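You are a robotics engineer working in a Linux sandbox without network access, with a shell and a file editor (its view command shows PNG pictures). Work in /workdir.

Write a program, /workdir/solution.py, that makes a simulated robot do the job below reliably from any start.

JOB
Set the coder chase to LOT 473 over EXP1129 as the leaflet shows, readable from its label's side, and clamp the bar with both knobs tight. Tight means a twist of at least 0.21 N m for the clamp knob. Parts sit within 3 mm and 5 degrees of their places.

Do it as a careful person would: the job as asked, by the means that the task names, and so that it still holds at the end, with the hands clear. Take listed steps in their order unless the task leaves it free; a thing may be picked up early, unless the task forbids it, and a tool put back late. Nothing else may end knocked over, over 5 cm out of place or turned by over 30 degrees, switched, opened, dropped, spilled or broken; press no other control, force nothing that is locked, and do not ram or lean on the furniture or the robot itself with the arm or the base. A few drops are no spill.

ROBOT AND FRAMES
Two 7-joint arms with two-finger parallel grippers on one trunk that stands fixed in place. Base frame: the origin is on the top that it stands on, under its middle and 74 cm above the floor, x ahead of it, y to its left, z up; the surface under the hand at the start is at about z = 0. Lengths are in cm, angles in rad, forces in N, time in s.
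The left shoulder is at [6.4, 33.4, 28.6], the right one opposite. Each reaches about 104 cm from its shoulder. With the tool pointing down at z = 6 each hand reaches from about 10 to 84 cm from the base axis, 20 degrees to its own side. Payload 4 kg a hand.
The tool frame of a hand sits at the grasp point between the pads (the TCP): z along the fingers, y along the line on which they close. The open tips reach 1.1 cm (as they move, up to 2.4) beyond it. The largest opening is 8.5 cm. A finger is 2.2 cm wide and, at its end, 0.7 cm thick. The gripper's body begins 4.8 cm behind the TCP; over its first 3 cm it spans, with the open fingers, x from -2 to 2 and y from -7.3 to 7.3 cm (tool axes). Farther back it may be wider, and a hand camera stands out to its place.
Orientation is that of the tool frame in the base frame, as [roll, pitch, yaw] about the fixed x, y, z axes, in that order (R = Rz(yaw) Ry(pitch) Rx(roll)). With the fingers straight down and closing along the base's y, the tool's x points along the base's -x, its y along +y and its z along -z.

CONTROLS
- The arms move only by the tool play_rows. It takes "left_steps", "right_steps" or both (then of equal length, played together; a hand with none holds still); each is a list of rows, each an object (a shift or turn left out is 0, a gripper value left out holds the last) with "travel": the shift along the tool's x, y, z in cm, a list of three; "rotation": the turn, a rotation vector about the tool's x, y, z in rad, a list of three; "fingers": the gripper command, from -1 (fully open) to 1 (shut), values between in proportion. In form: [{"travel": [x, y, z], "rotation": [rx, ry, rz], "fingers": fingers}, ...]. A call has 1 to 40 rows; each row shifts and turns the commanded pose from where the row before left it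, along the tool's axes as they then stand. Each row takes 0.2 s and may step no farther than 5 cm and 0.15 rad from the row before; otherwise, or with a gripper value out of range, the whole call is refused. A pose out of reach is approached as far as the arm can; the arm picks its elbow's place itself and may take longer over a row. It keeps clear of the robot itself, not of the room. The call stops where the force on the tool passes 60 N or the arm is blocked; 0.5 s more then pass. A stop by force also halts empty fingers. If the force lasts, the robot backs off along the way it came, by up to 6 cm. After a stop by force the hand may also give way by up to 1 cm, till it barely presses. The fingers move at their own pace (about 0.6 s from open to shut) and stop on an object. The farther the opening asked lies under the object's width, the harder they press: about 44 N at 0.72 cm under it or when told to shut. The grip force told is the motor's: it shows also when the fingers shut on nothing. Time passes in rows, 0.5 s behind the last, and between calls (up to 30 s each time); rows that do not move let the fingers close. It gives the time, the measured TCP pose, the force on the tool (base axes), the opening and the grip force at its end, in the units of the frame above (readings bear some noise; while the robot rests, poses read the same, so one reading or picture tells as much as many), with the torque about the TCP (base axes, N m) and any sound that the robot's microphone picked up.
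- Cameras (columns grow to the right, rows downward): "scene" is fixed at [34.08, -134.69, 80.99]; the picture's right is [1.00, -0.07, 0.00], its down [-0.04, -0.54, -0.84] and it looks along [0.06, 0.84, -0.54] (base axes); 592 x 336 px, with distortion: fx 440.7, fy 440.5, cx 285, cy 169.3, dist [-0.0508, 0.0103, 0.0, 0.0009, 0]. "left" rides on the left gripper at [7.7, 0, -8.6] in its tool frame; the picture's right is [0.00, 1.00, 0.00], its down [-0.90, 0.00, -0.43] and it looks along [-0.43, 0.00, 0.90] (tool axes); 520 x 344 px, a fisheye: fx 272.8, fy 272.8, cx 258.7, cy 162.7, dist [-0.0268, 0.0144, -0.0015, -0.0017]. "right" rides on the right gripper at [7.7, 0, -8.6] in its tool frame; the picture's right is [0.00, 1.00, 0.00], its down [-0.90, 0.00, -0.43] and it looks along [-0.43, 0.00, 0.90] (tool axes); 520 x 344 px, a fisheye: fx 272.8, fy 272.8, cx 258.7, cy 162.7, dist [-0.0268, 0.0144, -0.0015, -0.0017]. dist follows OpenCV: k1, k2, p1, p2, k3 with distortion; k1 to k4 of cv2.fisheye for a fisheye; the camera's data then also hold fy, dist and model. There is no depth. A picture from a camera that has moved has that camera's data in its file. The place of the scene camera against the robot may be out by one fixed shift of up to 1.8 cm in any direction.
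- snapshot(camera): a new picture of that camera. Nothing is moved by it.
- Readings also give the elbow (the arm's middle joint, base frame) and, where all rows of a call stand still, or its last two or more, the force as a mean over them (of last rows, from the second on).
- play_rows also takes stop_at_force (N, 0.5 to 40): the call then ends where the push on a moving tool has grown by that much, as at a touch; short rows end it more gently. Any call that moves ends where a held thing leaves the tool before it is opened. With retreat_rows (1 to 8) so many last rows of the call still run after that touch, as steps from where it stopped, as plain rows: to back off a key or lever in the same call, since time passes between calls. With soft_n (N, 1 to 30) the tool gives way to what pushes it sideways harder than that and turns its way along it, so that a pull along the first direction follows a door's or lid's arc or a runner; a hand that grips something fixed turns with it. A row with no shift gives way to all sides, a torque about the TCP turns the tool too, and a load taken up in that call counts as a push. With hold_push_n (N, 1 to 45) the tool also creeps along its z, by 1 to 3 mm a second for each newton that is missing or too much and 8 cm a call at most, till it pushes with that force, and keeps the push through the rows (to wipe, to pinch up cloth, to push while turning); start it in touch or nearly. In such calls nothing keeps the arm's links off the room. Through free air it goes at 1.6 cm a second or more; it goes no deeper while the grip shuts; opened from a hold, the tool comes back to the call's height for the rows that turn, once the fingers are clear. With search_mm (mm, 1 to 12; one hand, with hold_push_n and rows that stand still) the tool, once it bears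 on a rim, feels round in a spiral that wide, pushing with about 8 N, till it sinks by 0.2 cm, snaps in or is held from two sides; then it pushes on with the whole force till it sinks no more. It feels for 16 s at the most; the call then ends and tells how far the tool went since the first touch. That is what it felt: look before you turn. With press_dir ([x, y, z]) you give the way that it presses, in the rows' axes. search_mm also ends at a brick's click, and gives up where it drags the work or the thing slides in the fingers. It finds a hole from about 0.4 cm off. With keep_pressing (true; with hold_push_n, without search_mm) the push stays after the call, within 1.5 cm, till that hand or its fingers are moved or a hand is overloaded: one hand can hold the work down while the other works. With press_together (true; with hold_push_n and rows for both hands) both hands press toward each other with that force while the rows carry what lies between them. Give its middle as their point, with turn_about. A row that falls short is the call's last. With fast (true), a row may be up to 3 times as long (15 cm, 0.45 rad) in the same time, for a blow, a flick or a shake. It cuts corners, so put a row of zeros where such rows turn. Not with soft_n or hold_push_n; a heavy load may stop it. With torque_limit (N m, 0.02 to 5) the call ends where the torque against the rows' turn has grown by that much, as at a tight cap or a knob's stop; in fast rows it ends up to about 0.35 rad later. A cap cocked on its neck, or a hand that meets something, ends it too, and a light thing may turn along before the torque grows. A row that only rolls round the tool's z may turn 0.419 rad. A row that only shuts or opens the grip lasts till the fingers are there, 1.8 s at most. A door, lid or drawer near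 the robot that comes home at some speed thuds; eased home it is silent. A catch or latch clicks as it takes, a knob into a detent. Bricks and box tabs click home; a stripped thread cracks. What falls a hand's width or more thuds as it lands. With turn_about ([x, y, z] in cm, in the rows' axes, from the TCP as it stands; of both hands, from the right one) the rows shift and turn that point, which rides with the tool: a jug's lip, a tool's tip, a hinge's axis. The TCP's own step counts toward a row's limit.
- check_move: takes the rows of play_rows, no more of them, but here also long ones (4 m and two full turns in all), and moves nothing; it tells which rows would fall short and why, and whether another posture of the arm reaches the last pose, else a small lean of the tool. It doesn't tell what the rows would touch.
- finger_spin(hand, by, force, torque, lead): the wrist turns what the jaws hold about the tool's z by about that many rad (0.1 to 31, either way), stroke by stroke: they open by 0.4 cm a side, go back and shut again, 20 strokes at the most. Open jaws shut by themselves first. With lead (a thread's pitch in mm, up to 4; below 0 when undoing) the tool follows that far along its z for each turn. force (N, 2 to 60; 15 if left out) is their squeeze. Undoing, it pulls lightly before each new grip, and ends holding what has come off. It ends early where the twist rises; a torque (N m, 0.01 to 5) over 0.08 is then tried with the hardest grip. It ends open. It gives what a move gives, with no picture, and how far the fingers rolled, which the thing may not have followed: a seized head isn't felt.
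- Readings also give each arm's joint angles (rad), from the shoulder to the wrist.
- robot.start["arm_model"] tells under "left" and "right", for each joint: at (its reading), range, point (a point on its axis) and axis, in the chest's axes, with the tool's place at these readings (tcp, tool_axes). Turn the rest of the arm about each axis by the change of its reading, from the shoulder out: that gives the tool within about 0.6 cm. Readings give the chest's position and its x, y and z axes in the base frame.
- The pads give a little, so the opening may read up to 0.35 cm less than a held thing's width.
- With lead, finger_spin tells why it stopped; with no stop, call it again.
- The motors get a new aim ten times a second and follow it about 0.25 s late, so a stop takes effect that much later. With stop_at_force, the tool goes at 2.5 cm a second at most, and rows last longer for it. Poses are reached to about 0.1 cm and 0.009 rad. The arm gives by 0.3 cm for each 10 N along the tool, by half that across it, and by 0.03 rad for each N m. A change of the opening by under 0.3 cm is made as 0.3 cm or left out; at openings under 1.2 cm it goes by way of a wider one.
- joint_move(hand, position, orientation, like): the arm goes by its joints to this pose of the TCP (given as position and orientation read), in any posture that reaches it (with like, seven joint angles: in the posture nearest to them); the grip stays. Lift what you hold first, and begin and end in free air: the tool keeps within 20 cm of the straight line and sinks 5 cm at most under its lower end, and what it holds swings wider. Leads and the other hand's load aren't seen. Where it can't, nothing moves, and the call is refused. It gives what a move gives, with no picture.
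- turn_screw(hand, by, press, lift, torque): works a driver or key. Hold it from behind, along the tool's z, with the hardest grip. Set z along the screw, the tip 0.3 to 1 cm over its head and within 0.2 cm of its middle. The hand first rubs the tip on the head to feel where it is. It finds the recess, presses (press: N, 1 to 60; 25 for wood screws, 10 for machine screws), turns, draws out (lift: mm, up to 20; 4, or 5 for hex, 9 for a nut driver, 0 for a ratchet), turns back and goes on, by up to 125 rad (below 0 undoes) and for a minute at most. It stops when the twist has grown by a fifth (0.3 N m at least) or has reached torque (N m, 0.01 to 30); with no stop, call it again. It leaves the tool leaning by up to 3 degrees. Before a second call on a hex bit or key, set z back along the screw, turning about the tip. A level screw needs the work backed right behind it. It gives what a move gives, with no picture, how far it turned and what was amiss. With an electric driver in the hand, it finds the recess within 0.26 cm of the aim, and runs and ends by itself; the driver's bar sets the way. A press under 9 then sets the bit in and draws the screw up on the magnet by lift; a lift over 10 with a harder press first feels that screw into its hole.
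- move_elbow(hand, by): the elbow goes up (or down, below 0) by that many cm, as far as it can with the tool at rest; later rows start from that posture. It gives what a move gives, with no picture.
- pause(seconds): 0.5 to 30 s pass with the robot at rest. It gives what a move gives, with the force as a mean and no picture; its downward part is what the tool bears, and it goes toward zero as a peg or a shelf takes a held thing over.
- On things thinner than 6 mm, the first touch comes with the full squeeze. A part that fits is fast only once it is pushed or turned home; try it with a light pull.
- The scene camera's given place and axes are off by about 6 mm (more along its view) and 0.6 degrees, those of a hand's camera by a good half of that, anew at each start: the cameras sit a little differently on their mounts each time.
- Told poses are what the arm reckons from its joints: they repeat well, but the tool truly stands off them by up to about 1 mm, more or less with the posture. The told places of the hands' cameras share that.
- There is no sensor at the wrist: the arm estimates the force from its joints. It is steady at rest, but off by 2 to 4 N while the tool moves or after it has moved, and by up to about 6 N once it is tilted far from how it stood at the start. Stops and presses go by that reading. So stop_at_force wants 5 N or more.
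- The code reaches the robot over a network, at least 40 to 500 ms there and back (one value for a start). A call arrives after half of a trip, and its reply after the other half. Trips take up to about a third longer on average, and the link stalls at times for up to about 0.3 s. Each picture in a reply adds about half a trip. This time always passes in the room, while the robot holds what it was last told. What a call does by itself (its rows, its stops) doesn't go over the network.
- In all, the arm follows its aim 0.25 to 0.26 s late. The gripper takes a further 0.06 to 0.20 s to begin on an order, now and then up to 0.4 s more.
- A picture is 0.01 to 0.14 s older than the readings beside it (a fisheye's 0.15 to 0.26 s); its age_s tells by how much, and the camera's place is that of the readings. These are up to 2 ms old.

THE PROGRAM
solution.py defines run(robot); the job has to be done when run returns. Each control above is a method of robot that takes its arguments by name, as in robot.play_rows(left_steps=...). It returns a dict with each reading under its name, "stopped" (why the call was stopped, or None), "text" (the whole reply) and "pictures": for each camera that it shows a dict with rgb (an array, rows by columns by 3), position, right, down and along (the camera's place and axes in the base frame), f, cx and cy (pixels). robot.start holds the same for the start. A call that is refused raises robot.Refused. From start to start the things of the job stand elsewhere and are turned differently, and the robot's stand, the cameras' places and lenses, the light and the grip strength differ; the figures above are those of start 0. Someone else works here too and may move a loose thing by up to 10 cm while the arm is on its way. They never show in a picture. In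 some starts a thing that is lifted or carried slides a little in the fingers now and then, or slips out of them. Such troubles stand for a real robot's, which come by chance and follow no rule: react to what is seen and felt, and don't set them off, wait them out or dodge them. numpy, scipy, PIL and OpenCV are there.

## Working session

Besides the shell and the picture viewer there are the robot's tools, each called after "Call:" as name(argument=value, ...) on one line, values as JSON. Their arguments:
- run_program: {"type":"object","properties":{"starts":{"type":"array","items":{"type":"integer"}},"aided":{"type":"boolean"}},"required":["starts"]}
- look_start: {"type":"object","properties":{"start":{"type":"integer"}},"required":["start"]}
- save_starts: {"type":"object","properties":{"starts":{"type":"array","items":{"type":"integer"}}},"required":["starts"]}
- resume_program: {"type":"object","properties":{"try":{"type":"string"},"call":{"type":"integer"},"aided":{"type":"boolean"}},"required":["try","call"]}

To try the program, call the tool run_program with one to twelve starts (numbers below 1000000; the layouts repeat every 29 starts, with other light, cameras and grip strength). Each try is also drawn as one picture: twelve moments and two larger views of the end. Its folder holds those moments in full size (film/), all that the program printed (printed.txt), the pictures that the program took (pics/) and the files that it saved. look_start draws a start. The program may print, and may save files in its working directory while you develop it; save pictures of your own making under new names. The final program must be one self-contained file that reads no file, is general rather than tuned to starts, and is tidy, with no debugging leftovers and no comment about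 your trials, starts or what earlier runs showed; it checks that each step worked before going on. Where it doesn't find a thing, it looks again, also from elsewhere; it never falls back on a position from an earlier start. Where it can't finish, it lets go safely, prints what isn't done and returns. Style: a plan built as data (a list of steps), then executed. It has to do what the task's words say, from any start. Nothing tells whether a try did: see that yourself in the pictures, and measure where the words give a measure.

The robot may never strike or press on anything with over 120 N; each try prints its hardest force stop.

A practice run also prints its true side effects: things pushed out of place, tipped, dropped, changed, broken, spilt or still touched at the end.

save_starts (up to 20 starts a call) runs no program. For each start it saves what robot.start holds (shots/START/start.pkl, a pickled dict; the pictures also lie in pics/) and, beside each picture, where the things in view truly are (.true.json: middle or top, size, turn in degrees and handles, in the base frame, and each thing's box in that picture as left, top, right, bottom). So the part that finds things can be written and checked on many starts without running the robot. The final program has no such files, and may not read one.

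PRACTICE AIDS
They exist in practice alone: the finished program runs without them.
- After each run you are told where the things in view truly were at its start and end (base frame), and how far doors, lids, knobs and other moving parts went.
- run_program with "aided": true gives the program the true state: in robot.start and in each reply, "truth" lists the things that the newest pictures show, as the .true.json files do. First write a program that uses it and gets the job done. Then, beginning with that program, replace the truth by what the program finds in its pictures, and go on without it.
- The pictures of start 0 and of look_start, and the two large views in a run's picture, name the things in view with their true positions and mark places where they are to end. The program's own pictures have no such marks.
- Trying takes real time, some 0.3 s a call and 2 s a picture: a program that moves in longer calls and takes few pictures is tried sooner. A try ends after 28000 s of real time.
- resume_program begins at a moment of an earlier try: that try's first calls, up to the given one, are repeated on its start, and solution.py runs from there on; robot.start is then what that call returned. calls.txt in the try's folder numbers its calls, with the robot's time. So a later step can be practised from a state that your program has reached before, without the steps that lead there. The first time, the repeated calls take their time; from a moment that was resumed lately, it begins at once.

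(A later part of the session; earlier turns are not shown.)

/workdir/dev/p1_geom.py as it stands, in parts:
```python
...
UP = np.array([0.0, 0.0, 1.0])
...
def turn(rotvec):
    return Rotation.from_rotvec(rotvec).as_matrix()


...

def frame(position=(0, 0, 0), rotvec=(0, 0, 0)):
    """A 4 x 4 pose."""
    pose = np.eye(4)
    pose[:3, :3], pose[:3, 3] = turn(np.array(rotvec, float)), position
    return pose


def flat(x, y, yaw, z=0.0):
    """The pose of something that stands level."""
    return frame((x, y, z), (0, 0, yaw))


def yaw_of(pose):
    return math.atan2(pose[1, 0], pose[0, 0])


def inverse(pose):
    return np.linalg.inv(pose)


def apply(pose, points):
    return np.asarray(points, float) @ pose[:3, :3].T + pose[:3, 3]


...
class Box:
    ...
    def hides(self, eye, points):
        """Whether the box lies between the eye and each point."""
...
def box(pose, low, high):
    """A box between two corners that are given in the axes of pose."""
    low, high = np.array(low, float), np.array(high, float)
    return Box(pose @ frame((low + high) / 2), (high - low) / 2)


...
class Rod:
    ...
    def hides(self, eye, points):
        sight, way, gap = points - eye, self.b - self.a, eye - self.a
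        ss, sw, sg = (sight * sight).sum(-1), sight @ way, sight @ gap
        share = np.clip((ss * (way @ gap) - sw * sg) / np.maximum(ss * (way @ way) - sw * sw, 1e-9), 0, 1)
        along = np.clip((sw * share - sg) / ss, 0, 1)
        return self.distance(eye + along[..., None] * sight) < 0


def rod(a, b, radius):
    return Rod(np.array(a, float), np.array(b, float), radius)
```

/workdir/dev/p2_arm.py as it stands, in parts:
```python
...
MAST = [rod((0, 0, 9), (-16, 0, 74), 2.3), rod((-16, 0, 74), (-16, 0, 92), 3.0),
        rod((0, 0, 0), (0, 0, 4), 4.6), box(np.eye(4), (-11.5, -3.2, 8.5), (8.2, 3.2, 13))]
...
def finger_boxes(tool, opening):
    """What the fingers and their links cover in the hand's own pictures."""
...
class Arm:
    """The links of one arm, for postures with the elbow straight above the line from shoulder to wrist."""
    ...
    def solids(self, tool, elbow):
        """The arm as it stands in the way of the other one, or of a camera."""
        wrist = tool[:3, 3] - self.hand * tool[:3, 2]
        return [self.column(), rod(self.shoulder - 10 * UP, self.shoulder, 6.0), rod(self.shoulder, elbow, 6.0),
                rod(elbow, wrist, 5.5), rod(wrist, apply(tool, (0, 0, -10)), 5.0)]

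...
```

View /workdir/tmp/a.png

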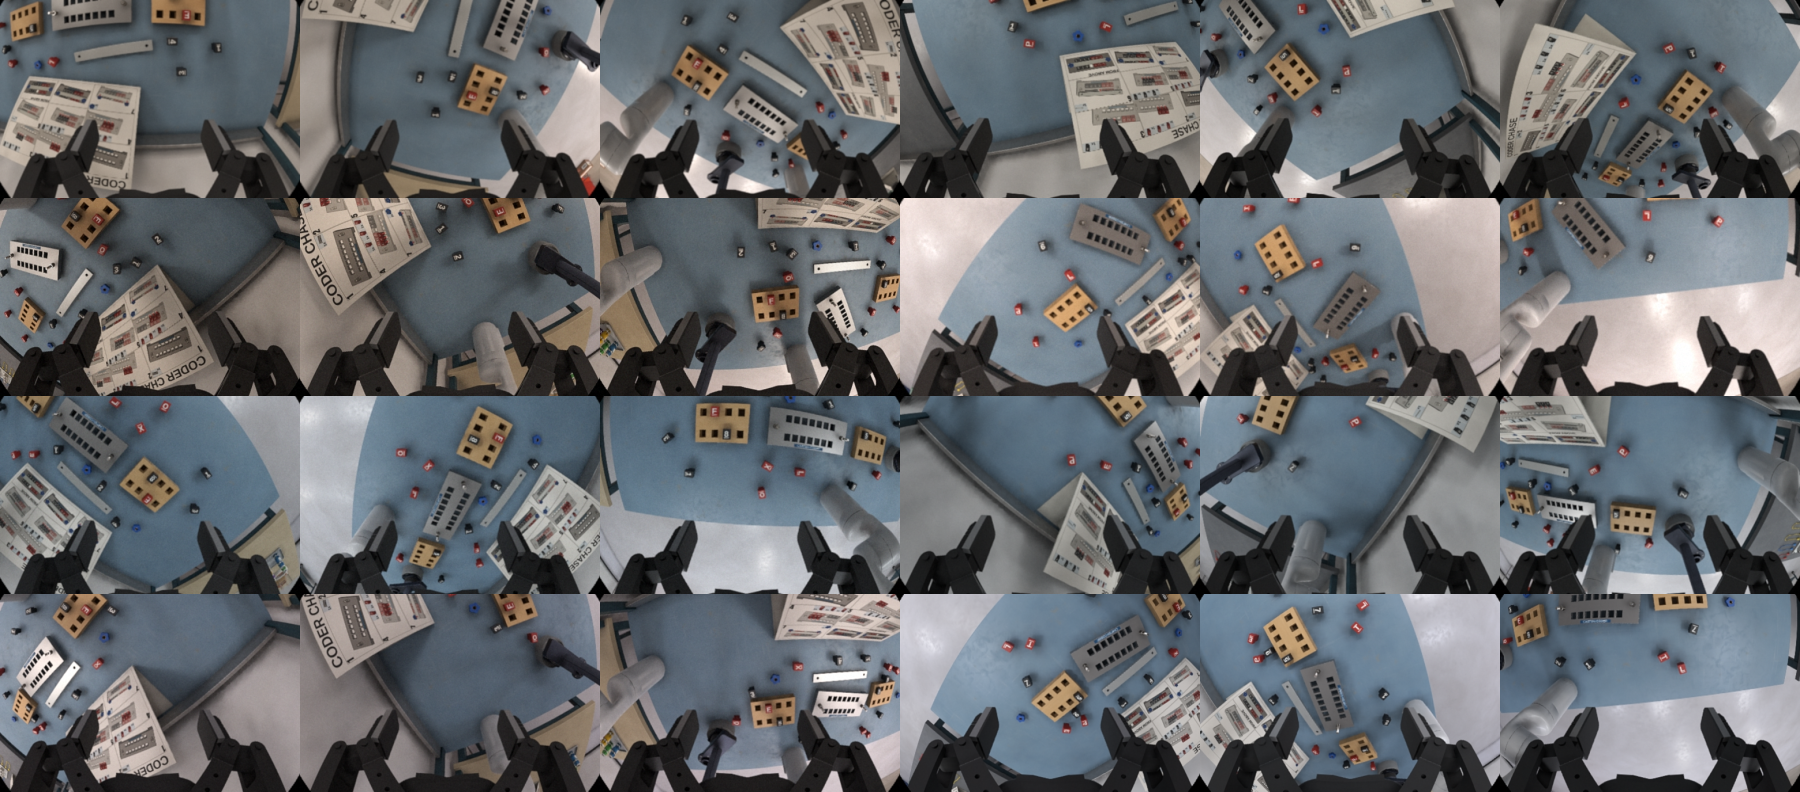

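```bash
cd /workdir; cat > dev/p3_picture.py <<'EOF'
# ---------------------------------------------------------------- pictures


class Picture:
    """A picture with its camera, and the solids that are known to stand in its view."""

    def __init__(self, data, blockers, tint=None):
        axes = np.array([data["right"], data["down"], data["along"]], float).T
        self.told = frame(data["position"], Rotation.from_matrix(axes).as_rotvec())
        self.pose = self.told
        self.focal, self.centre = np.array([data["f"], data["fy"]]), np.array([data["cx"], data["cy"]])
        self.lens, self.fisheye = np.array(data["dist"], float), data["model"] == "fisheye"
        self.blockers = list(blockers)
        self.rgb = data["rgb"].astype(np.float32)
        logs = np.log(cv2.GaussianBlur(self.rgb, (0, 0), 0.7) + 6)
        blue, light = logs[..., 2] - logs[..., 0], logs[..., 1]
        self.tint = self.bench_tint(blue, light) if tint is None else tint
        bench = (np.abs(blue - self.tint) < 0.07) & (light > 3.9)
        self.level = np.median(light[bench]) if bench.mean() > 0.02 else np.percentile(light, 65)
        # Both are zero on the bench's blue top, whatever the light and the camera's colour cast.
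        self.blue, self.light = blue - self.tint, light - self.level

    @staticmethod
    def bench_tint(blue, light):
        values = blue[(light > 3.9) & (blue < 1.0)]
        tint = np.percentile(values, 90)
        for _ in range(5):
            tint = np.median(values[np.abs(values - tint) <= 0.1])
        return tint

    @property
    def eye(self):
        return self.pose[:3, 3]

    def project(self, points, pose=None):
        pose = self.pose if pose is None else pose
        local = (points - pose[:3, 3]) @ pose[:3, :3]
        side, k = np.hypot(local[..., 0], local[..., 1]) + 1e-9, self.lens
        if self.fisheye:
            angle = np.arctan2(side, local[..., 2])
            radius = angle * np.polyval([k[3], k[2], k[1], k[0], 1], np.minimum(angle, 1.3) ** 2)
        else:
            slope = side / np.maximum(local[..., 2], 1e-3)
            radius = slope * np.polyval([k[4], k[1], k[0], 1], np.minimum(slope, 1.5) ** 2)
        return self.centre + self.focal * local[..., :2] * (radius / side)[..., None]

    def inside(self, pixels, border=3):
        size = np.array(self.rgb.shape[1::-1])
        within = ((pixels > border) & (pixels < size - 1 - border)).all(axis=-1)
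        return within & (np.linalg.norm(pixels - self.centre, axis=-1) < 1.05 * self.focal[0])

    def sees(self, points, also=()):
        seen = self.inside(self.project(points))
        for solid in (*self.blockers, *also):
            seen[seen] = ~solid.hides(self.eye, points[seen])
        return seen

    def sample(self, image, pixels):
        grid = pixels.astype(np.float32).reshape(-1, pixels.shape[-2], 2)
        values = cv2.remap(image, grid, None, cv2.INTER_LINEAR, borderMode=cv2.BORDER_REPLICATE)
        return values.reshape(pixels.shape[:-1] + image.shape[2:])

    def at(self, image, points):
        return self.sample(image, self.project(points))

    def sharpness(self, points):
        """Pixels to the centimetre on a level face, along its most foreshortened way."""
        way = self.eye - points
        return self.focal[0] * way[..., 2] / (way * way).sum(axis=-1)


def lattice(xs, ys, z=0.0):
    """Points in rows of equal y."""
    x, y = np.meshgrid(xs, ys)
    return np.stack([x, y, np.full(x.shape, z, float)], axis=-1)


def span(half, step):
    count = round(half / step)
    return np.arange(-count, count + 1) * step


def blur(image, sigma):
    return cv2.GaussianBlur(np.asarray(image, np.float32), (0, 0), sigma)


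def best_matches(layers, pattern, points, yaws, count=1, gap=6.0):
    """Where a pattern, turned by any of the yaws, answers most to maps that lie over a lattice of points.

    pattern(x, y) gives one weight for each map.  The result is a list of (score, pose), best first.
    """
    step = points[0, 1, 0] - points[0, 0, 0]
    local = lattice(span(pattern.radius, step), span(pattern.radius, step))
    best, best_yaw = np.full(points.shape[:2], -np.inf), np.zeros(points.shape[:2])
    for yaw in yaws:
        x, y, _ = np.moveaxis(local @ turn(yaw * UP), -1, 0)
        weights = [np.asarray(w, np.float32) for w in pattern(x, y, yaw)]
        score = sum(cv2.filter2D(np.asarray(layer, np.float32), -1, w, borderType=cv2.BORDER_CONSTANT)
                    for layer, w in zip(layers, weights)) * step ** 2
        best_yaw[score > best] = yaw
        best = np.maximum(best, score)
    found = []
    for _ in range(count):
        index = np.unravel_index(best.argmax(), best.shape)
        found.append((best[index], flat(*points[index][:2], best_yaw[index])))
        best[np.linalg.norm(points - points[index], axis=-1) < gap] = -np.inf
    return found


def within(x, y, half_x, half_y, soft=0.25):
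    """1 inside a rectangle about the origin, 0 outside, with a soft rim."""
    return np.clip((half_x - np.abs(x)) / soft + 0.5, 0, 1) * np.clip((half_y - np.abs(y)) / soft + 0.5, 0, 1)


def mosaic(pictures, points, feature, also=()):
    """The mean of feature(picture) over the pictures that see each point, weighted by their sharpness."""
    total, weight = 0.0, 0.0
    for picture in pictures:
        share = picture.sees(points, also) * np.maximum(picture.sharpness(points), 0) ** 2
        total, weight = total + share * feature(picture), weight + share
    return total / (weight + 1.0), np.sqrt(weight)


EOF
cat > dev/p4_room.py <<'EOF'
# ---------------------------------------------------------------- the bench and what stands on it for good

REACHED = lattice(np.arange(-25, 100, 0.5), np.arange(-95, 95, 0.5))
SHEET_WIDTH, SHEET_HEIGHT, SHEET_LEAN, WALL_BEHIND = 42.0, 29.7, math.radians(30), 18.0
TRAY_HALF, TRAY_TOP = (7.5, 5.3), 2.4


def sheet_of(leaflet):
    """The leaflet's sheet: x along its foot, y up its face."""
    return leaflet @ frame(rotvec=(math.pi / 2 - SHEET_LEAN, 0, 0))


def leaflet_solids(leaflet):
    """The sheet, its prop and the wall behind it."""
    half = SHEET_WIDTH / 2 + 0.3
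    return [box(sheet_of(leaflet), (-half, 0, -1), (half, SHEET_HEIGHT + 0.3, 0.2)),
            box(leaflet, (-half, 8, 0), (half, WALL_BEHIND, 14)),
            box(leaflet, (-200, WALL_BEHIND, -50), (200, WALL_BEHIND + 50, 200))]


def find_leaflet(pictures):
    """The leaflet by its foot, a pale edge of its width on the blue top, with print on the sheet above."""
    def slope(picture, axis):
        paleness = np.clip(-picture.at(picture.blue, REACHED), 0.1, 0.35) * (picture.at(picture.light, REACHED) > -0.4)
        return np.gradient(blur(paleness, 1.2), axis=axis)

    def foot(x, y, yaw):
        along = 2 * within(x, y, SHEET_WIDTH / 2, 1.0) - within(x, y, SHEET_WIDTH / 2 + 8, 1.0)
        return -math.sin(yaw) * along, math.cos(yaw) * along
    foot.radius = SHEET_WIDTH / 2 + 9

    def likeness(leaflet):
        face = apply(sheet_of(leaflet), lattice(span(19.5, 0.75), np.arange(1.5, 27, 0.75)))
        paper, seen = mosaic(pictures, face, lambda p: p.at(p.blue, face) < -0.2)
        ink, _ = mosaic(pictures, face, lambda p: p.at(np.abs(p.light - blur(p.light, 3)), face) > 0.1)
        return paper[seen > 2].mean() * min(ink[seen > 2].mean() / 0.15, 1) if (seen > 2).mean() > 0.3 else 0

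    layers = [mosaic(pictures, REACHED, lambda p: slope(p, axis))[0] for axis in (1, 0)]
    found = best_matches(layers, foot, REACHED, np.radians(np.arange(0, 360, 1.5)), count=8)
    score, leaflet = max(((edge * likeness(pose) ** 2, pose) for edge, pose in found), key=lambda match: match[0])
    return (score, leaflet, [(round(float(e),2), round(float(likeness(p)),2)) for e,p in found])


def find_trays(pictures):
    """The wooden trays, which hold spare type that is to be left alone."""
    points = REACHED + TRAY_TOP * UP

    def wood(picture):
        blue = picture.at(picture.blue, points)
        return (blue < -0.8) & (picture.at(picture.light, points) > -0.55)

    def board(x, y, yaw):
        return [2 * within(x, y, *TRAY_HALF) - within(x, y, TRAY_HALF[0] + 1.5, TRAY_HALF[1] + 1.5)]
    board.radius = 12

    found = best_matches([mosaic(pictures, points, wood)[0]], board, points, np.radians(np.arange(0, 180, 2)), 4, 12)
    return found


EOF
cat > dev/load.py <<'EOF'
import sys,pickle,glob,json,time
src=''.join(open(f).read() for f in sorted(glob.glob('/workdir/dev/p[0-9]*.py')))
exec(compile(src,'/workdir/tmp/all.py','exec')); open('/workdir/tmp/all.py','w').write(src)
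np.set_printoptions(precision=2,suppress=True,linewidth=170)
def tool_from(r,h):
    T=np.eye(4);T[:3,3]=r[h+'_position'];T[:3,:3]=Rotation.from_euler('xyz',r[h+'_orientation']).as_matrix();return T
def mkpic(c,data,r,arms):
    bl=list(MAST)
    for h,A in arms.items():
        T=tool_from(r,h)
        if h==c: bl+=A.solids(T,np.array(r[h+'_elbow']))[:3]+finger_boxes(T,r[h+'_gripper_width'])
        else: bl+=A.solids(T,np.array(r[h+'_elbow']))+finger_boxes(T,r[h+'_gripper_width'])+[rod(apply(T,(0,0,-13)),apply(T,(7,0,-13)),5)]
    p=Picture(data,bl);p.name=c;return p
def start_pics(st):
    arms={h:Arm(h,st) for h in('left','right')}
    return [mkpic(c,d,st,arms) for c,d in st['pictures'].items()]
def run_pics(path):
    K=pickle.load(open(path,'rb'));st=K['start'];arms={h:Arm(h,st) for h in('left','right')}
    return start_pics(st),[mkpic(p[0],p[1],p[2],arms) for p in K['pics']]
def xyy(T): return np.array([T[0,3],T[1,3],math.degrees(yaw_of(T))])
def truth(s):
    T={}
    for c in ['scene','right','left']:
        for t in json.load(open(f'/workdir/shots/{s%29}/pics/000_{c}.true.json'))['things']: T[(t['name'],tuple(t['centre']))]=t
    return list(T.values())
EOF
cat > tmp/m.py <<'EOF'
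exec(open('/workdir/dev/load.py').read())
for s in (1,14,16,17):
    a,b=run_pics(f'runs/007_start{s}/ex3.pkl');t=time.time()
    sc,L,f=find_leaflet(a+b);print(s,round(sc,2),xyy(L),f[:4],round(time.time()-t,1),np.array([p.tint for p in a+b]))
    print('   ',[(round(float(e)),xyy(inverse(L)@T)) for e,T in find_trays(a+b)[:3]])
res={}
for s in range(29):
    a=start_pics(pickle.load(open(f'shots/{s}/start.pkl','rb')))
    sc,L,f=find_leaflet(a);tr=find_trays(a);res[s]=(L,[T for e,T in tr[:2]])
    print(s,round(sc,2),xyy(L),f[:2],*[(round(float(e)),xyy(inverse(L)@T).round(1).tolist()) for e,T in tr[:3]])
pickle.dump(res,open('tmp/rooms.pkl','wb'))
EOF
python3 tmp/m.py
```

```text
1 3.27 [ 43.5  -5.5 -97.5] [(4.06, 0.0), (3.71, 0.0), (3.58, 0.0), (3.51, 0.55)] 5.5 [0.2  0.23 0.19 0.2  0.19 0.18 0.16 0.23 0.2  0.2 ]
    [(51, array([ -27.5,  -24.8, -168.5])), (10, array([  20.65,  -18.97, -168.5 ])), (4, array([-39.4 , -26.37, 179.5 ]))]
14 2.84 [ 47.   -5.5 -48. ] [(3.15, 0.95), (2.56, 0.2), (2.42, 0.87), (2.42, 0.0)] 5.6 [0.22 0.18 0.13 0.22 0.13 0.15 0.13 0.18 0.19 0.16]
    [(35, array([ -16.1 ,  -23.86, -178.  ])), (33, array([  33.37,  -21.97, -180.  ])), (5, array([  21.4 ,  -23.31, -158.  ]))]
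16 2.89 [  51.5   15.5 -136.5] [(3.38, 0.37), (3.18, 0.95), (3.02, 0.38), (2.99, 0.05)] 5.3 [0.3  0.32 0.34 0.3  0.34 0.32 0.31 0.32 0.3  0.29]
    [(75, array([ -17.77,  -23.81, -177.5 ])), (14, array([  30.66,  -22.89, -177.5 ])), (3, array([  -0.09,  -37.14, -159.5 ]))]
17 3.24 [ 51.   -9.5 -48. ] [(3.52, 0.05), (3.51, 0.96), (3.24, 0.87), (2.98, 0.37)] 4.8 [0.44 0.29 0.2  0.44 0.22 0.24 0.22 0.3  0.31 0.28]
    [(36, array([ -22.12,  -23.82, -180.  ])), (25, array([  26.27,  -21.64, -178.  ])), (4, array([ -34.12,  -24.45, -170.  ]))]
0 1.8 [ 54.5 -15.  -46.5] [(3.31, 0.11), (2.97, 0.42)] (47, [-31.6, -21.0, -177.5]) (25, [19.0, -21.4, 178.5]) (7, [-43.4, -18.1, -173.5])
1 3.36 [ 43.5  -5.5 -97.5] [(3.54, 0.97), (3.28, 0.63)] (51, [-26.5, -24.7, -176.5]) (51, [22.6, -18.7, -174.5]) (5, [30.0, -9.2, -146.5])
2 3.08 [ 51.5  -9.5 -45. ] [(3.48, 0.94), (3.45, 0.42)] (34, [-20.9, -23.7, -179.0]) (33, [26.5, -23.7, 177.0]) (7, [-10.3, -29.3, 125.0])
3 0.14 [-16.  36.  45.] [(3.41, 0.12), (3.17, 0.17)] (56, [-7.4, -58.3, 87.0]) (30, [-7.1, -106.1, 89.0]) (6, [-10.3, -94.4, 71.0])
4 3.03 [ 54.5 -13.5 -46.5] [(3.27, 0.0), (3.27, 0.96)] (68, [21.1, -22.1, -175.5]) (50, [-26.6, -23.0, -167.5]) (6, [-16.2, -17.0, -173.5])
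5 3.6 [  54.5   16.  -138. ] [(4.03, 0.87), (4.02, 0.34)] (79, [43.9, -5.8, -86.0]) (31, [41.3, 43.6, -82.0]) (12, [43.2, 6.2, -86.0])
6 2.62 [ 49.5  -8.  -48. ] [(2.98, 0.94), (2.77, 0.36)] (14, [-17.6, -22.5, 174.0]) (12, [26.8, -18.8, -152.0]) (4, [37.1, -12.6, -170.0])
7 3.02 [  42.5   23.  -102. ] [(3.91, 0.04), (3.41, 0.22)] (70, [36.5, -15.3, -122.0]) (30, [63.2, 24.7, -126.0]) (10, [29.3, -24.9, -110.0])
8 2.55 [ 55.5 -15.5 -46.5] [(3.05, 0.91), (2.94, 0.01)] (73, [-29.1, -22.7, -173.5]) (37, [18.6, -21.1, -179.5]) (7, [-40.3, -27.2, -145.5])
9 3.27 [ 45.5   7.5 -91.5] [(3.78, 0.68), (3.66, 0.95)] (80, [-22.4, -23.6, -172.5]) (34, [30.6, -22.2, -178.5]) (6, [-11.0, -19.8, 179.5])
10 2.19 [ 46.   -3.5 -46.5] [(3.28, 0.0), (2.84, 0.0)] (49, [-17.9, -19.6, -177.5]) (45, [33.8, -21.7, -175.5]) (11, [-6.1, -22.4, 144.5])
11 2.98 [ 49.5  -7.5 -43.5] [(3.39, 0.94), (2.97, 0.96)] (45, [27.7, -23.4, -178.5]) (20, [-18.3, -25.0, 87.5]) (7, [-19.4, -12.9, 63.5])
12 3.49 [ 44.5  -3.5 -88.5] [(3.77, 0.96), (3.08, 0.0)] (60, [-31.1, -21.7, -179.5]) (28, [25.9, -23.2, -175.5]) (9, [14.5, -19.4, 126.5])
13 3.15 [ 64.5  10.  136.5] [(3.29, 0.98), (3.18, 0.71)] (58, [-24.1, 53.0, -4.5]) (39, [23.3, 51.0, -8.5]) (7, [34.7, 55.0, -134.5])
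14 3.14 [ 46.5  -5.  -48. ] [(3.57, 0.94), (3.14, 0.0)] (47, [-16.1, -24.6, -170.0]) (30, [32.7, -22.0, 178.0]) (7, [-28.0, -25.9, -178.0])
15 2.63 [ 50.5  -9.  -49.5] [(3.25, 0.28), (3.18, 0.74)] (76, [28.6, -20.4, -174.5]) (50, [-22.0, -31.2, -176.5]) (17, [-10.1, -28.8, -164.5])
16 2.57 [  51.5   15.5 -138. ] [(3.44, 0.35), (3.06, 0.92)] (87, [-17.1, -24.3, 180.0]) (26, [31.3, -22.1, -178.0]) (5, [19.3, -23.4, -166.0])
17 3.12 [ 51.   -9.5 -48. ] [(3.43, 0.95), (3.38, 0.15)] (59, [-22.5, -23.5, -172.0]) (14, [26.6, -22.0, 178.0]) (6, [-32.8, -29.7, -138.0])
18 2.92 [  46.5   12.  -136.5] [(3.27, 0.94), (2.81, 0.76)] (98, [25.0, -20.9, -177.5]) (85, [-22.7, -23.2, -177.5]) (8, [-34.7, -25.0, -163.5])
19 2.66 [ 48.5  -7.  -46.5] [(3.31, 0.59), (2.93, 0.95)] (62, [-19.2, -22.4, -173.5]) (21, [29.6, -21.9, 176.5]) (6, [18.0, -25.3, 170.5])
20 2.24 [ 53. -10. -45.] [(3.35, 0.21), (2.78, 0.21)] (71, [23.3, -23.3, -167.0]) (60, [-28.6, -22.3, 175.0]) (19, [-16.6, -23.7, -179.0])
21 3.26 [  44.   11. -138.] [(3.52, 0.96), (3.12, 0.91)] (90, [-25.0, -23.3, -176.0]) (89, [24.1, -21.0, -176.0]) (10, [-37.0, -23.2, 176.0])
22 2.66 [ 53.  -11.5 -45. ] [(4.06, 0.0), (3.29, 0.0)] (70, [-24.7, -23.3, 179.0]) (55, [23.0, -23.7, 177.0]) (7, [-35.4, -29.0, -161.0])
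23 2.62 [ 55.  -15.  -43.5] [(3.09, 0.92), (2.81, 0.65)] (77, [18.5, -22.4, 177.5]) (64, [-30.9, -19.7, -176.5]) (8, [-42.4, -23.6, -144.5])
24 3.06 [ 44.5  -3.  -88.5] [(5.16, 0.0), (4.1, 0.15)] (70, [-29.1, -21.2, 176.5]) (23, [19.9, -23.0, 172.5]) (7, [8.3, -26.2, 172.5])
25 3.25 [  51.    16.5 -120. ] [(3.61, 0.95), (3.6, 0.13)] (64, [37.3, -13.7, -108.0]) (57, [51.8, 32.2, -106.0]) (8, [35.6, -25.6, -86.0])
26 2.06 [ 49.   -7.  -43.5] [(2.52, 0.88), (2.47, 0.0)] (82, [-20.4, -21.4, -178.5]) (65, [29.4, -24.5, 175.5]) (11, [-9.6, -16.0, -164.5])
27 3.24 [ 49.  -8. -48.] [(3.78, 0.93), (3.01, 0.84)] (67, [-18.2, -24.0, -176.0]) (64, [30.1, -21.1, -174.0]) (10, [-29.7, -27.8, -176.0])
28 3.32 [  48.5   14.  -136.5] [(3.7, 0.95), (2.96, 0.16)] (93, [-21.0, -23.5, -179.5]) (67, [26.7, -21.9, -177.5]) (7, [-33.0, -23.9, -179.5])
```

```bash
cd /workdir; cat > tmp/m.py <<'EOF'
exec(open('/workdir/dev/load.py').read())
rows=[]
for s,ks in ((1,(1,3)),(14,(1,4)),(17,(1,5))):
    a,b=run_pics(f'runs/007_start{s}/ex3.pkl')
    r=[]
    for k in ks:
        p=b[k]
        v=cv2.applyColorMap(np.clip((p.blue+1.0)/1.5*255,0,255).astype(np.uint8),cv2.COLORMAP_TURBO)
        g=p.rgb[...,::-1].astype(np.uint8).copy()
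        P=REACHED[::3,::3].reshape(-1,3);uv=p.project(P);ok=p.inside(uv)&~p.sees(P)
        for u in uv[ok]: g[int(u[1]),int(u[0])]=(0,255,0)
        r+=[g,v]
    rows.append(np.hstack(r))
im=np.vstack(rows);bar=cv2.applyColorMap(np.tile(np.linspace(0,255,im.shape[1]).astype(np.uint8),(20,1)),cv2.COLORMAP_TURBO)
for v in np.arange(-1,.5,.1): cv2.putText(bar,'%.1f'%v,(int((v+1)/1.5*im.shape[1]),15),0,.5,(0,0,0),1)
cv2.imwrite('tmp/a.png',cv2.resize(np.vstack([im,bar]),None,fx=.8,fy=.8,interpolation=cv2.INTER_AREA))
EOF
python3 tmp/m.py
```

```text
(no output)
```

View /workdir/tmp/a.png

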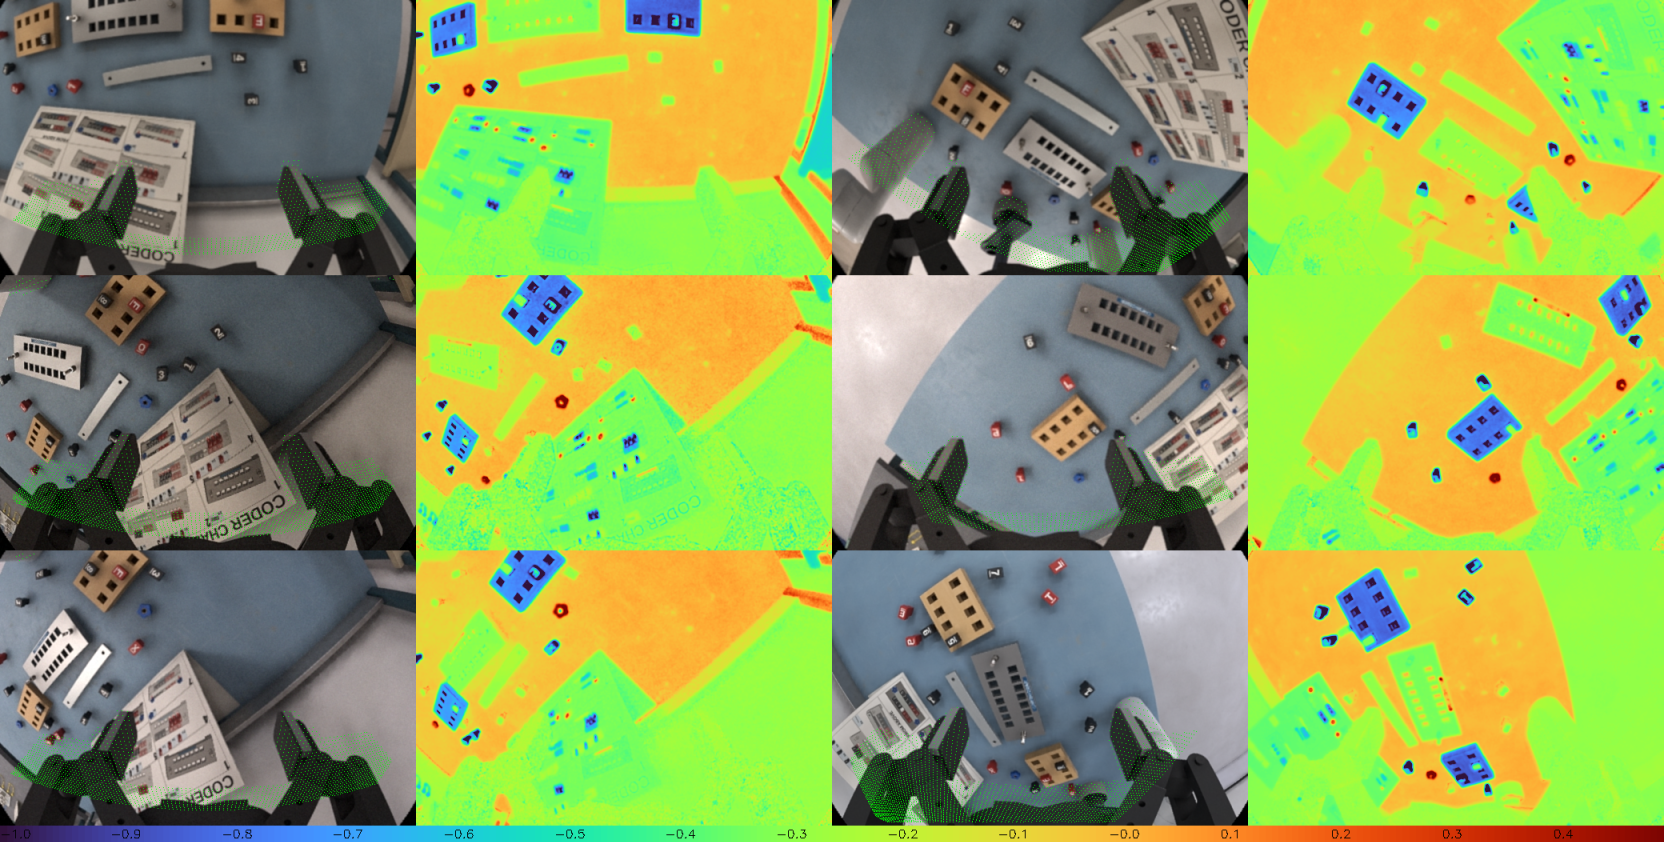

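```bash
cd /workdir; cat >> dev/p3_picture.py <<'EOF'
@dataclass
class Outline:
    """Points on a thing's edges, each with the way along its edge and the way in which a picture's value rises."""
    channel: str
    points: np.ndarray
    along: np.ndarray
    rising: np.ndarray
    least: float

    @staticmethod
    def of(channel, sides, step, least, sign=1):
        """From sides (a, b) that go anticlockwise round an area; sign is 1 where the value is higher outside."""
        points, along = [], []
        for a, b in np.array(sides, float):
            length = np.linalg.norm(b - a)
            count = max(1, round(length / step))
            points += [a + (b - a) * (i + 0.5) / count for i in range(count)]
            along += [(b - a) / length] * count
        return Outline(channel, np.array(points), np.array(along), sign * np.cross(along, UP), least)


def rectangle(x, y, z, half_x, half_y, trim=0.25):
    """Its four sides, without the corners."""
    corners = np.array([(x - half_x, y - half_y, z), (x + half_x, y - half_y, z),
                        (x + half_x, y + half_y, z), (x - half_x, y + half_y, z)])
    sides = []
    for a, b in zip(corners, np.roll(corners, -1, axis=0)):
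        cut = trim * (b - a) / np.linalg.norm(b - a)
        sides.append((a + cut, b - cut))
    return sides


def circle(x, y, z, radius, count=16):
    corners = [(x + radius * math.cos(a), y + radius * math.sin(a), z) for a in np.linspace(0, 2 * math.pi, count + 1)]
    return list(zip(corners, corners[1:]))


@dataclass
class Sighting:
    """Where a picture shows the points of an outline; only the place across each edge counts."""
    picture: Picture
    points: np.ndarray
    pixels: np.ndarray
    across: np.ndarray
    sought: int

    def errors(self, pose, camera=None):
        return ((self.picture.project(apply(pose, self.points), camera) - self.pixels) * self.across).sum(axis=1)


def sight(picture, pose, outline, reach, own=()):
    """Looks for each point of the outline up to reach from where it should show."""
    seen = picture.sees(apply(pose, outline.points), [Box(pose @ b.pose, b.half) for b in own])
    points = outline.points[seen]
    if not len(points):
        return Sighting(picture, points, np.zeros((0, 2)), np.zeros((0, 2)), 0)
    pixels = picture.project(apply(pose, points))
    along, rising = (picture.project(apply(pose, points + 0.1 * way[seen])) - pixels
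                     for way in (outline.along, outline.rising))
    along /= np.linalg.norm(along, axis=1, keepdims=True)
    across = along[:, ::-1] * (1, -1)
    scale = (across * rising).sum(axis=1)
    across *= np.sign(scale)[:, None]
    reaches = np.maximum(np.abs(scale) * 10 * reach, 1.5)[:, None]
    offsets = span(reaches.max() + 1.5, 0.25)
    line = pixels[:, None] + across[:, None] * offsets[:, None]
    image = getattr(picture, outline.channel)
    profile = sum(picture.sample(image, line + along[:, None] * s) for s in (-1, 0, 1)) / 3
    slope = np.gradient(cv2.GaussianBlur(profile, (9, 1), 2.0), axis=1) * 4
    peak = (slope > np.roll(slope, 1, 1)) & (slope >= np.roll(slope, -1, 1)) & (np.abs(offsets) <= reaches)
    worth = np.where(peak & (slope > outline.least), slope * (1 - 0.6 * (offsets / reaches) ** 2), 0)
    rows = np.flatnonzero(worth.max(axis=1) > 0)
    columns = worth[rows].argmax(axis=1)
    before, top, after = (slope[rows, columns + k] for k in (-1, 0, 1))
    found = offsets[columns] + 0.125 * (before - after) / (before - 2 * top + after)
    return Sighting(picture, points[rows], pixels[rows] + across[rows] * found[:, None], across[rows], len(points))


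def nudged(pose, values):
    return pose @ frame(values[:3], values[3:6])


def softened(errors, scale):
    """Errors that count less and less beyond the scale."""
    return np.sign(errors) * np.sqrt(np.log1p((errors / scale) ** 2))


def fit_outlines(pictures, pose, outlines, spread, reaches, own=()):
    """The pose at which the outlines best meet the pictures' edges, and the share of each outline that does.

    spread says how far the pose may be off along and about its own axes.
    """
    spread, values = np.array(spread, float), np.zeros(6)
    for reach in reaches:
        groups = [[sight(p, nudged(pose, values * spread), outline, reach, own) for p in pictures]
                  for outline in outlines]

        def errors(v):
            moved = nudged(pose, v * spread)
            return np.concatenate([v] + [softened(s.errors(moved), max(4 * reach, 0.7)) for g in groups for s in g])
        values = least_squares(errors, values, diff_step=None, x_scale=1.0, max_nfev=15).x
    pose = nudged(pose, values * spread)
    met = [sum((np.abs(s.errors(pose)) < max(4 * reaches[-1], 1.0)).sum() for s in group)
           / max(sum(s.sought for s in group), 8) for group in groups]
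    return pose, met


EOF
python3 - <<'EOF'
import re
s=open('/workdir/dev/p4_room.py').read()
a=s.index('def find_leaflet');
s=s[:a]+'''def find_leaflet(pictures):
    """The leaflet by its foot, a pale edge of its width on the blue top, and by the printed sheet above that."""
    def slope(picture, axis):
        paleness = np.clip(-picture.at(picture.blue, REACHED), 0.1, 0.3) * (picture.at(picture.light, REACHED) > -0.4)
        return np.gradient(blur(paleness, 1.2), axis=axis)

    def foot(x, y, yaw):
        along = 2 * within(x, y, SHEET_WIDTH / 2, 1.0) - within(x, y, SHEET_WIDTH / 2 + 8, 1.0)
        return -math.sin(yaw) * along, math.cos(yaw) * along
    foot.radius = SHEET_WIDTH / 2 + 9

    def printed(leaflet):
        face = apply(sheet_of(leaflet), lattice(span(19.5, 0.75), np.arange(1.5, 27, 0.75)))
        paper, seen = mosaic(pictures, face, lambda p: p.at(p.blue, face) < -0.2)
        ink, _ = mosaic(pictures, face, lambda p: p.at(np.abs(p.light - blur(p.light, 3)), face) > 0.1)
        return paper[seen > 2].mean() * min(ink[seen > 2].mean() / 0.15, 1) if (seen > 2).mean() > 0.3 else 0

    lean, half = sheet_of(np.eye(4)), SHEET_WIDTH / 2
    outlines = []
    for side in (((-half, 0, 0), (half, 0, 0)), ((half, 1, 0), (half, 16, 0)), ((-half, 16, 0), (-half, 1, 0))):
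        level = Outline.of("blue", [side], 1.5, 0.04)
        outlines.append(Outline("blue", *(apply(lean, v) for v in (level.points, level.along, level.rising)), 0.04))
    layers = [mosaic(pictures, REACHED, lambda p: slope(p, axis))[0] for axis in (1, 0)]
    best, leaflet = 0.0, None
    for _, pose in best_matches(layers, foot, REACHED, np.radians(np.arange(0, 360, 2)), count=12):
        if printed(pose) > 0.6:
            pose, met = fit_outlines(pictures, pose, outlines, (5, 2, 0, 0, 0, 0.1), (6, 3, 1, 0.6))
            score = printed(pose) * met[0] * (met[1] + met[2]) / 2
            if score > best:
                best, leaflet = score, pose
    return leaflet, best


def find_trays(pictures):
    """The wooden trays, which hold spare type that is to be left alone."""
    points = REACHED + TRAY_TOP * UP

    def wood(picture):
        return (picture.at(picture.blue, points) < -0.6) & (picture.at(picture.light, points) > -1.0)

    def board(x, y, yaw):
        return [2 * within(x, y, *TRAY_HALF) - within(x, y, TRAY_HALF[0] + 1.5, TRAY_HALF[1] + 1.5)]
    board.radius = 12

    found = best_matches([mosaic(pictures, points, wood)[0]], board, points, np.radians(np.arange(0, 180, 2)), 4, 12)
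    return found


'''
open('/workdir/dev/p4_room.py','w').write(s)
EOF
cat > tmp/m.py <<'EOF'
exec(open('/workdir/dev/load.py').read())
for s in (1,14,16,17):
    a,b=run_pics(f'runs/007_start{s}/ex3.pkl');t=time.time()
    L,sc=find_leaflet(a+b);print(s,round(sc,2),xyy(L),round(time.time()-t,1),*[(round(float(e)),xyy(inverse(L)@T).round(1).tolist()) for e,T in find_trays(a+b)[:3]])
res={}
for s in range(29):
    a=start_pics(pickle.load(open(f'shots/{s}/start.pkl','rb')))
    L,sc=find_leaflet(a);tr=find_trays(a)
    if L is None: print(s,None);continue
    res[s]=(L,[T for e,T in tr[:2]])
    print(s,round(sc,2),xyy(L),*[(round(float(e)),xyy(inverse(L)@T).round(0).tolist()) for e,T in tr[:3]])
pickle.dump(res,open('tmp/rooms.pkl','wb'))
EOF
python3 tmp/m.py
```

```text
1 0.22 [ 43.32  -5.64 -97.14] 5.3 (123, [-28.3, -25.0, -174.9]) (119, [19.9, -19.5, -174.9]) (17, [31.8, -18.0, -170.9])
14 0.32 [ 47.16  -6.13 -47.36] 5.8 (119, [31.8, -22.1, -176.6]) (101, [-16.2, -23.3, -176.6]) (16, [-11.8, 16.1, 75.4])
16 0.24 [  50.99   14.79 -136.26] 4.9 (118, [-18.4, -24.2, -177.7]) (109, [29.7, -23.9, -177.7]) (14, [-9.1, 22.3, -103.7])
17 0.48 [ 50.32  -8.97 -47.06] 5.9 (115, [27.1, -22.3, -176.9]) (111, [-22.0, -23.0, 179.1]) (15, [-10.2, -25.7, 159.1])
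0 0.06 [ 50.7  -10.06 -42.6 ] (110, [24.0, -23.0, 179.0]) (77, [-22.0, -20.0, 107.0]) (42, [-34.0, -21.0, 109.0])
1 0.29 [ 43.25  -5.99 -97.17] (110, [22.0, -19.0, -175.0]) (87, [-28.0, -24.0, -175.0]) (20, [10.0, -20.0, -171.0])
2 0.63 [ 51.06  -9.56 -44.58] (121, [26.0, -24.0, -179.0]) (61, [-21.0, -24.0, 179.0]) (20, [28.0, -7.0, 115.0])
3 0.18 [ 52.04 -11.43 -50.16] (123, [25.0, -20.0, -174.0]) (113, [-22.0, -24.0, -178.0]) (15, [36.0, -15.0, -146.0])
4 0.19 [ 53.76 -12.86 -44.57] (122, [21.0, -23.0, -179.0]) (89, [-27.0, -22.0, 177.0]) (25, [12.0, 23.0, 153.0])
5 0.32 [ 52.23 -13.54 -50.2 ] (123, [24.0, -19.0, -174.0]) (88, [-25.0, -24.0, -166.0]) (23, [-37.0, -23.0, -176.0])
6 0.34 [ 49.09  -7.91 -48.64] (119, [27.0, -19.0, 173.0]) (80, [-17.0, -22.0, -171.0]) (17, [8.0, 25.0, 75.0])
7 0.07 [ 52.25 -10.14 -45.48] (115, [24.0, -23.0, 179.0]) (95, [-23.0, -23.0, 179.0]) (21, [10.0, 29.0, 95.0])
8 0.11 [ 53.72 -14.59 -45.87] (123, [20.0, -21.0, -178.0]) (117, [-28.0, -22.0, -178.0]) (18, [32.0, -21.0, 180.0])
9 0.21 [ 45.4    8.32 -90.35] (104, [-22.0, -23.0, -170.0]) (96, [30.0, -24.0, 176.0]) (19, [18.0, -23.0, 178.0])
10 0.22 [ 47.43  -5.46 -44.08] (120, [30.0, -23.0, -180.0]) (64, [-22.0, -19.0, 178.0]) (25, [-10.0, -22.0, 156.0])
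11 0.29 [ 49.86  -8.32 -43.56] (120, [27.0, -24.0, 180.0]) (41, [-18.0, -22.0, 112.0]) (17, [-9.0, 19.0, 96.0])
12 0.26 [ 44.37  -3.54 -88.13] (89, [-31.0, -22.0, 174.0]) (60, [25.0, -23.0, 178.0]) (15, [-43.0, -21.0, 176.0])
13 0.25 [ 47.44 -16.33 -44.5 ] (119, [-29.0, -21.0, -178.0]) (108, [18.0, -22.0, -178.0]) (13, [7.0, -25.0, -162.0])
14 0.39 [ 46.12  -5.   -47.75] (118, [34.0, -22.0, 180.0]) (101, [-17.0, -25.0, -174.0]) (24, [-10.0, 16.0, 146.0])
15 0.1 [ 49.98  -8.41 -50.64] (123, [29.0, -20.0, -173.0]) (83, [-18.0, -31.0, -175.0]) (30, [-30.0, -33.0, -179.0])
16 0.2 [  50.92   14.45 -136.25] (124, [-19.0, -24.0, -180.0]) (95, [29.0, -24.0, -180.0]) (17, [41.0, -23.0, -180.0])
17 0.42 [ 50.76  -9.4  -47.12] (115, [26.0, -22.0, -179.0]) (110, [-23.0, -24.0, -177.0]) (14, [-18.0, -14.0, 81.0])
18 0.38 [  46.88   12.42 -134.61] (124, [25.0, -22.0, 177.0]) (116, [-23.0, -22.0, -179.0]) (17, [-10.0, 30.0, -103.0])
19 0.19 [ 48.21  -6.92 -45.49] (124, [29.0, -23.0, -179.0]) (116, [-19.0, -23.0, -177.0]) (18, [9.0, 30.0, 79.0])
20 0.19 [ 52.99  -9.77 -43.32] (113, [23.0, -25.0, 179.0]) (96, [-26.0, -23.0, 179.0]) (42, [-37.0, -20.0, 153.0])
21 0.3 [  43.68   10.86 -137.9 ] (118, [-26.0, -23.0, -176.0]) (103, [24.0, -21.0, -176.0]) (23, [18.0, 30.0, 168.0])
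22 0.46 [ 55.08 -14.04 -44.95] (124, [19.0, -24.0, 177.0]) (119, [-28.0, -23.0, 179.0]) (22, [-9.0, 19.0, 69.0])
23 0.11 [ 54.35 -14.56 -43.38] (117, [19.0, -22.0, 179.0]) (94, [-30.0, -20.0, 177.0]) (19, [-18.0, -21.0, 179.0])
24 0.46 [ 44.26  -2.21 -88.5 ] (119, [-28.0, -21.0, 174.0]) (111, [20.0, -22.0, -180.0]) (19, [3.0, 31.0, 164.0])
25 0.4 [ 55.74 -15.5  -43.47] (117, [-31.0, -20.0, 177.0]) (113, [17.0, -23.0, 179.0]) (21, [-19.0, -23.0, 155.0])
26 0.25 [ 49.15  -7.62 -40.82] (108, [-22.0, -20.0, 177.0]) (106, [27.0, -25.0, -179.0]) (13, [5.0, 22.0, 79.0])
27 0.46 [ 49.    -8.02 -47.53] (122, [29.0, -22.0, -176.0]) (94, [-19.0, -24.0, -168.0]) (16, [40.0, -27.0, 142.0])
28 0.47 [  48.22   13.68 -135.16] (110, [-22.0, -23.0, 179.0]) (109, [27.0, -23.0, -177.0]) (22, [-12.0, 25.0, -93.0])
```

```bash
cd /workdir; cat >> dev/load.py <<'EOF'
def draw(p,pts,s=2,col=(0,255,255),im=None):
    if im is None: im=cv2.resize(p.rgb[...,::-1].astype(np.uint8),None,fx=s,fy=s,interpolation=cv2.INTER_CUBIC)
    uv=p.project(np.asarray(pts,float).reshape(-1,3))
    for u in uv[p.inside(uv)]: cv2.circle(im,(int(round((u[0]+.5)*s-.5)),int(round((u[1]+.5)*s-.5))),1,col,-1)
    return im
EOF
cat > tmp/m.py <<'EOF'
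exec(open('/workdir/dev/load.py').read())
ims=[]
for s,ks in ((1,(1,6)),(16,(2,4))):
    a,b=run_pics(f'runs/007_start{s}/ex3.pkl')
    L,sc=find_leaflet(a+b)
    o=Outline.of('blue',rectangle(0,SHEET_HEIGHT/2,0,21,SHEET_HEIGHT/2),1,0)
    w=apply(L,[(u,19,0) for u in range(-70,70,2)])
    ims.append(np.hstack([draw(b[k],np.vstack([apply(sheet_of(L),o.points),w]),1.6) for k in ks]))
cv2.imwrite('tmp/a.png',np.vstack(ims))
EOF
python3 tmp/m.py
```

```text
(no output)
```

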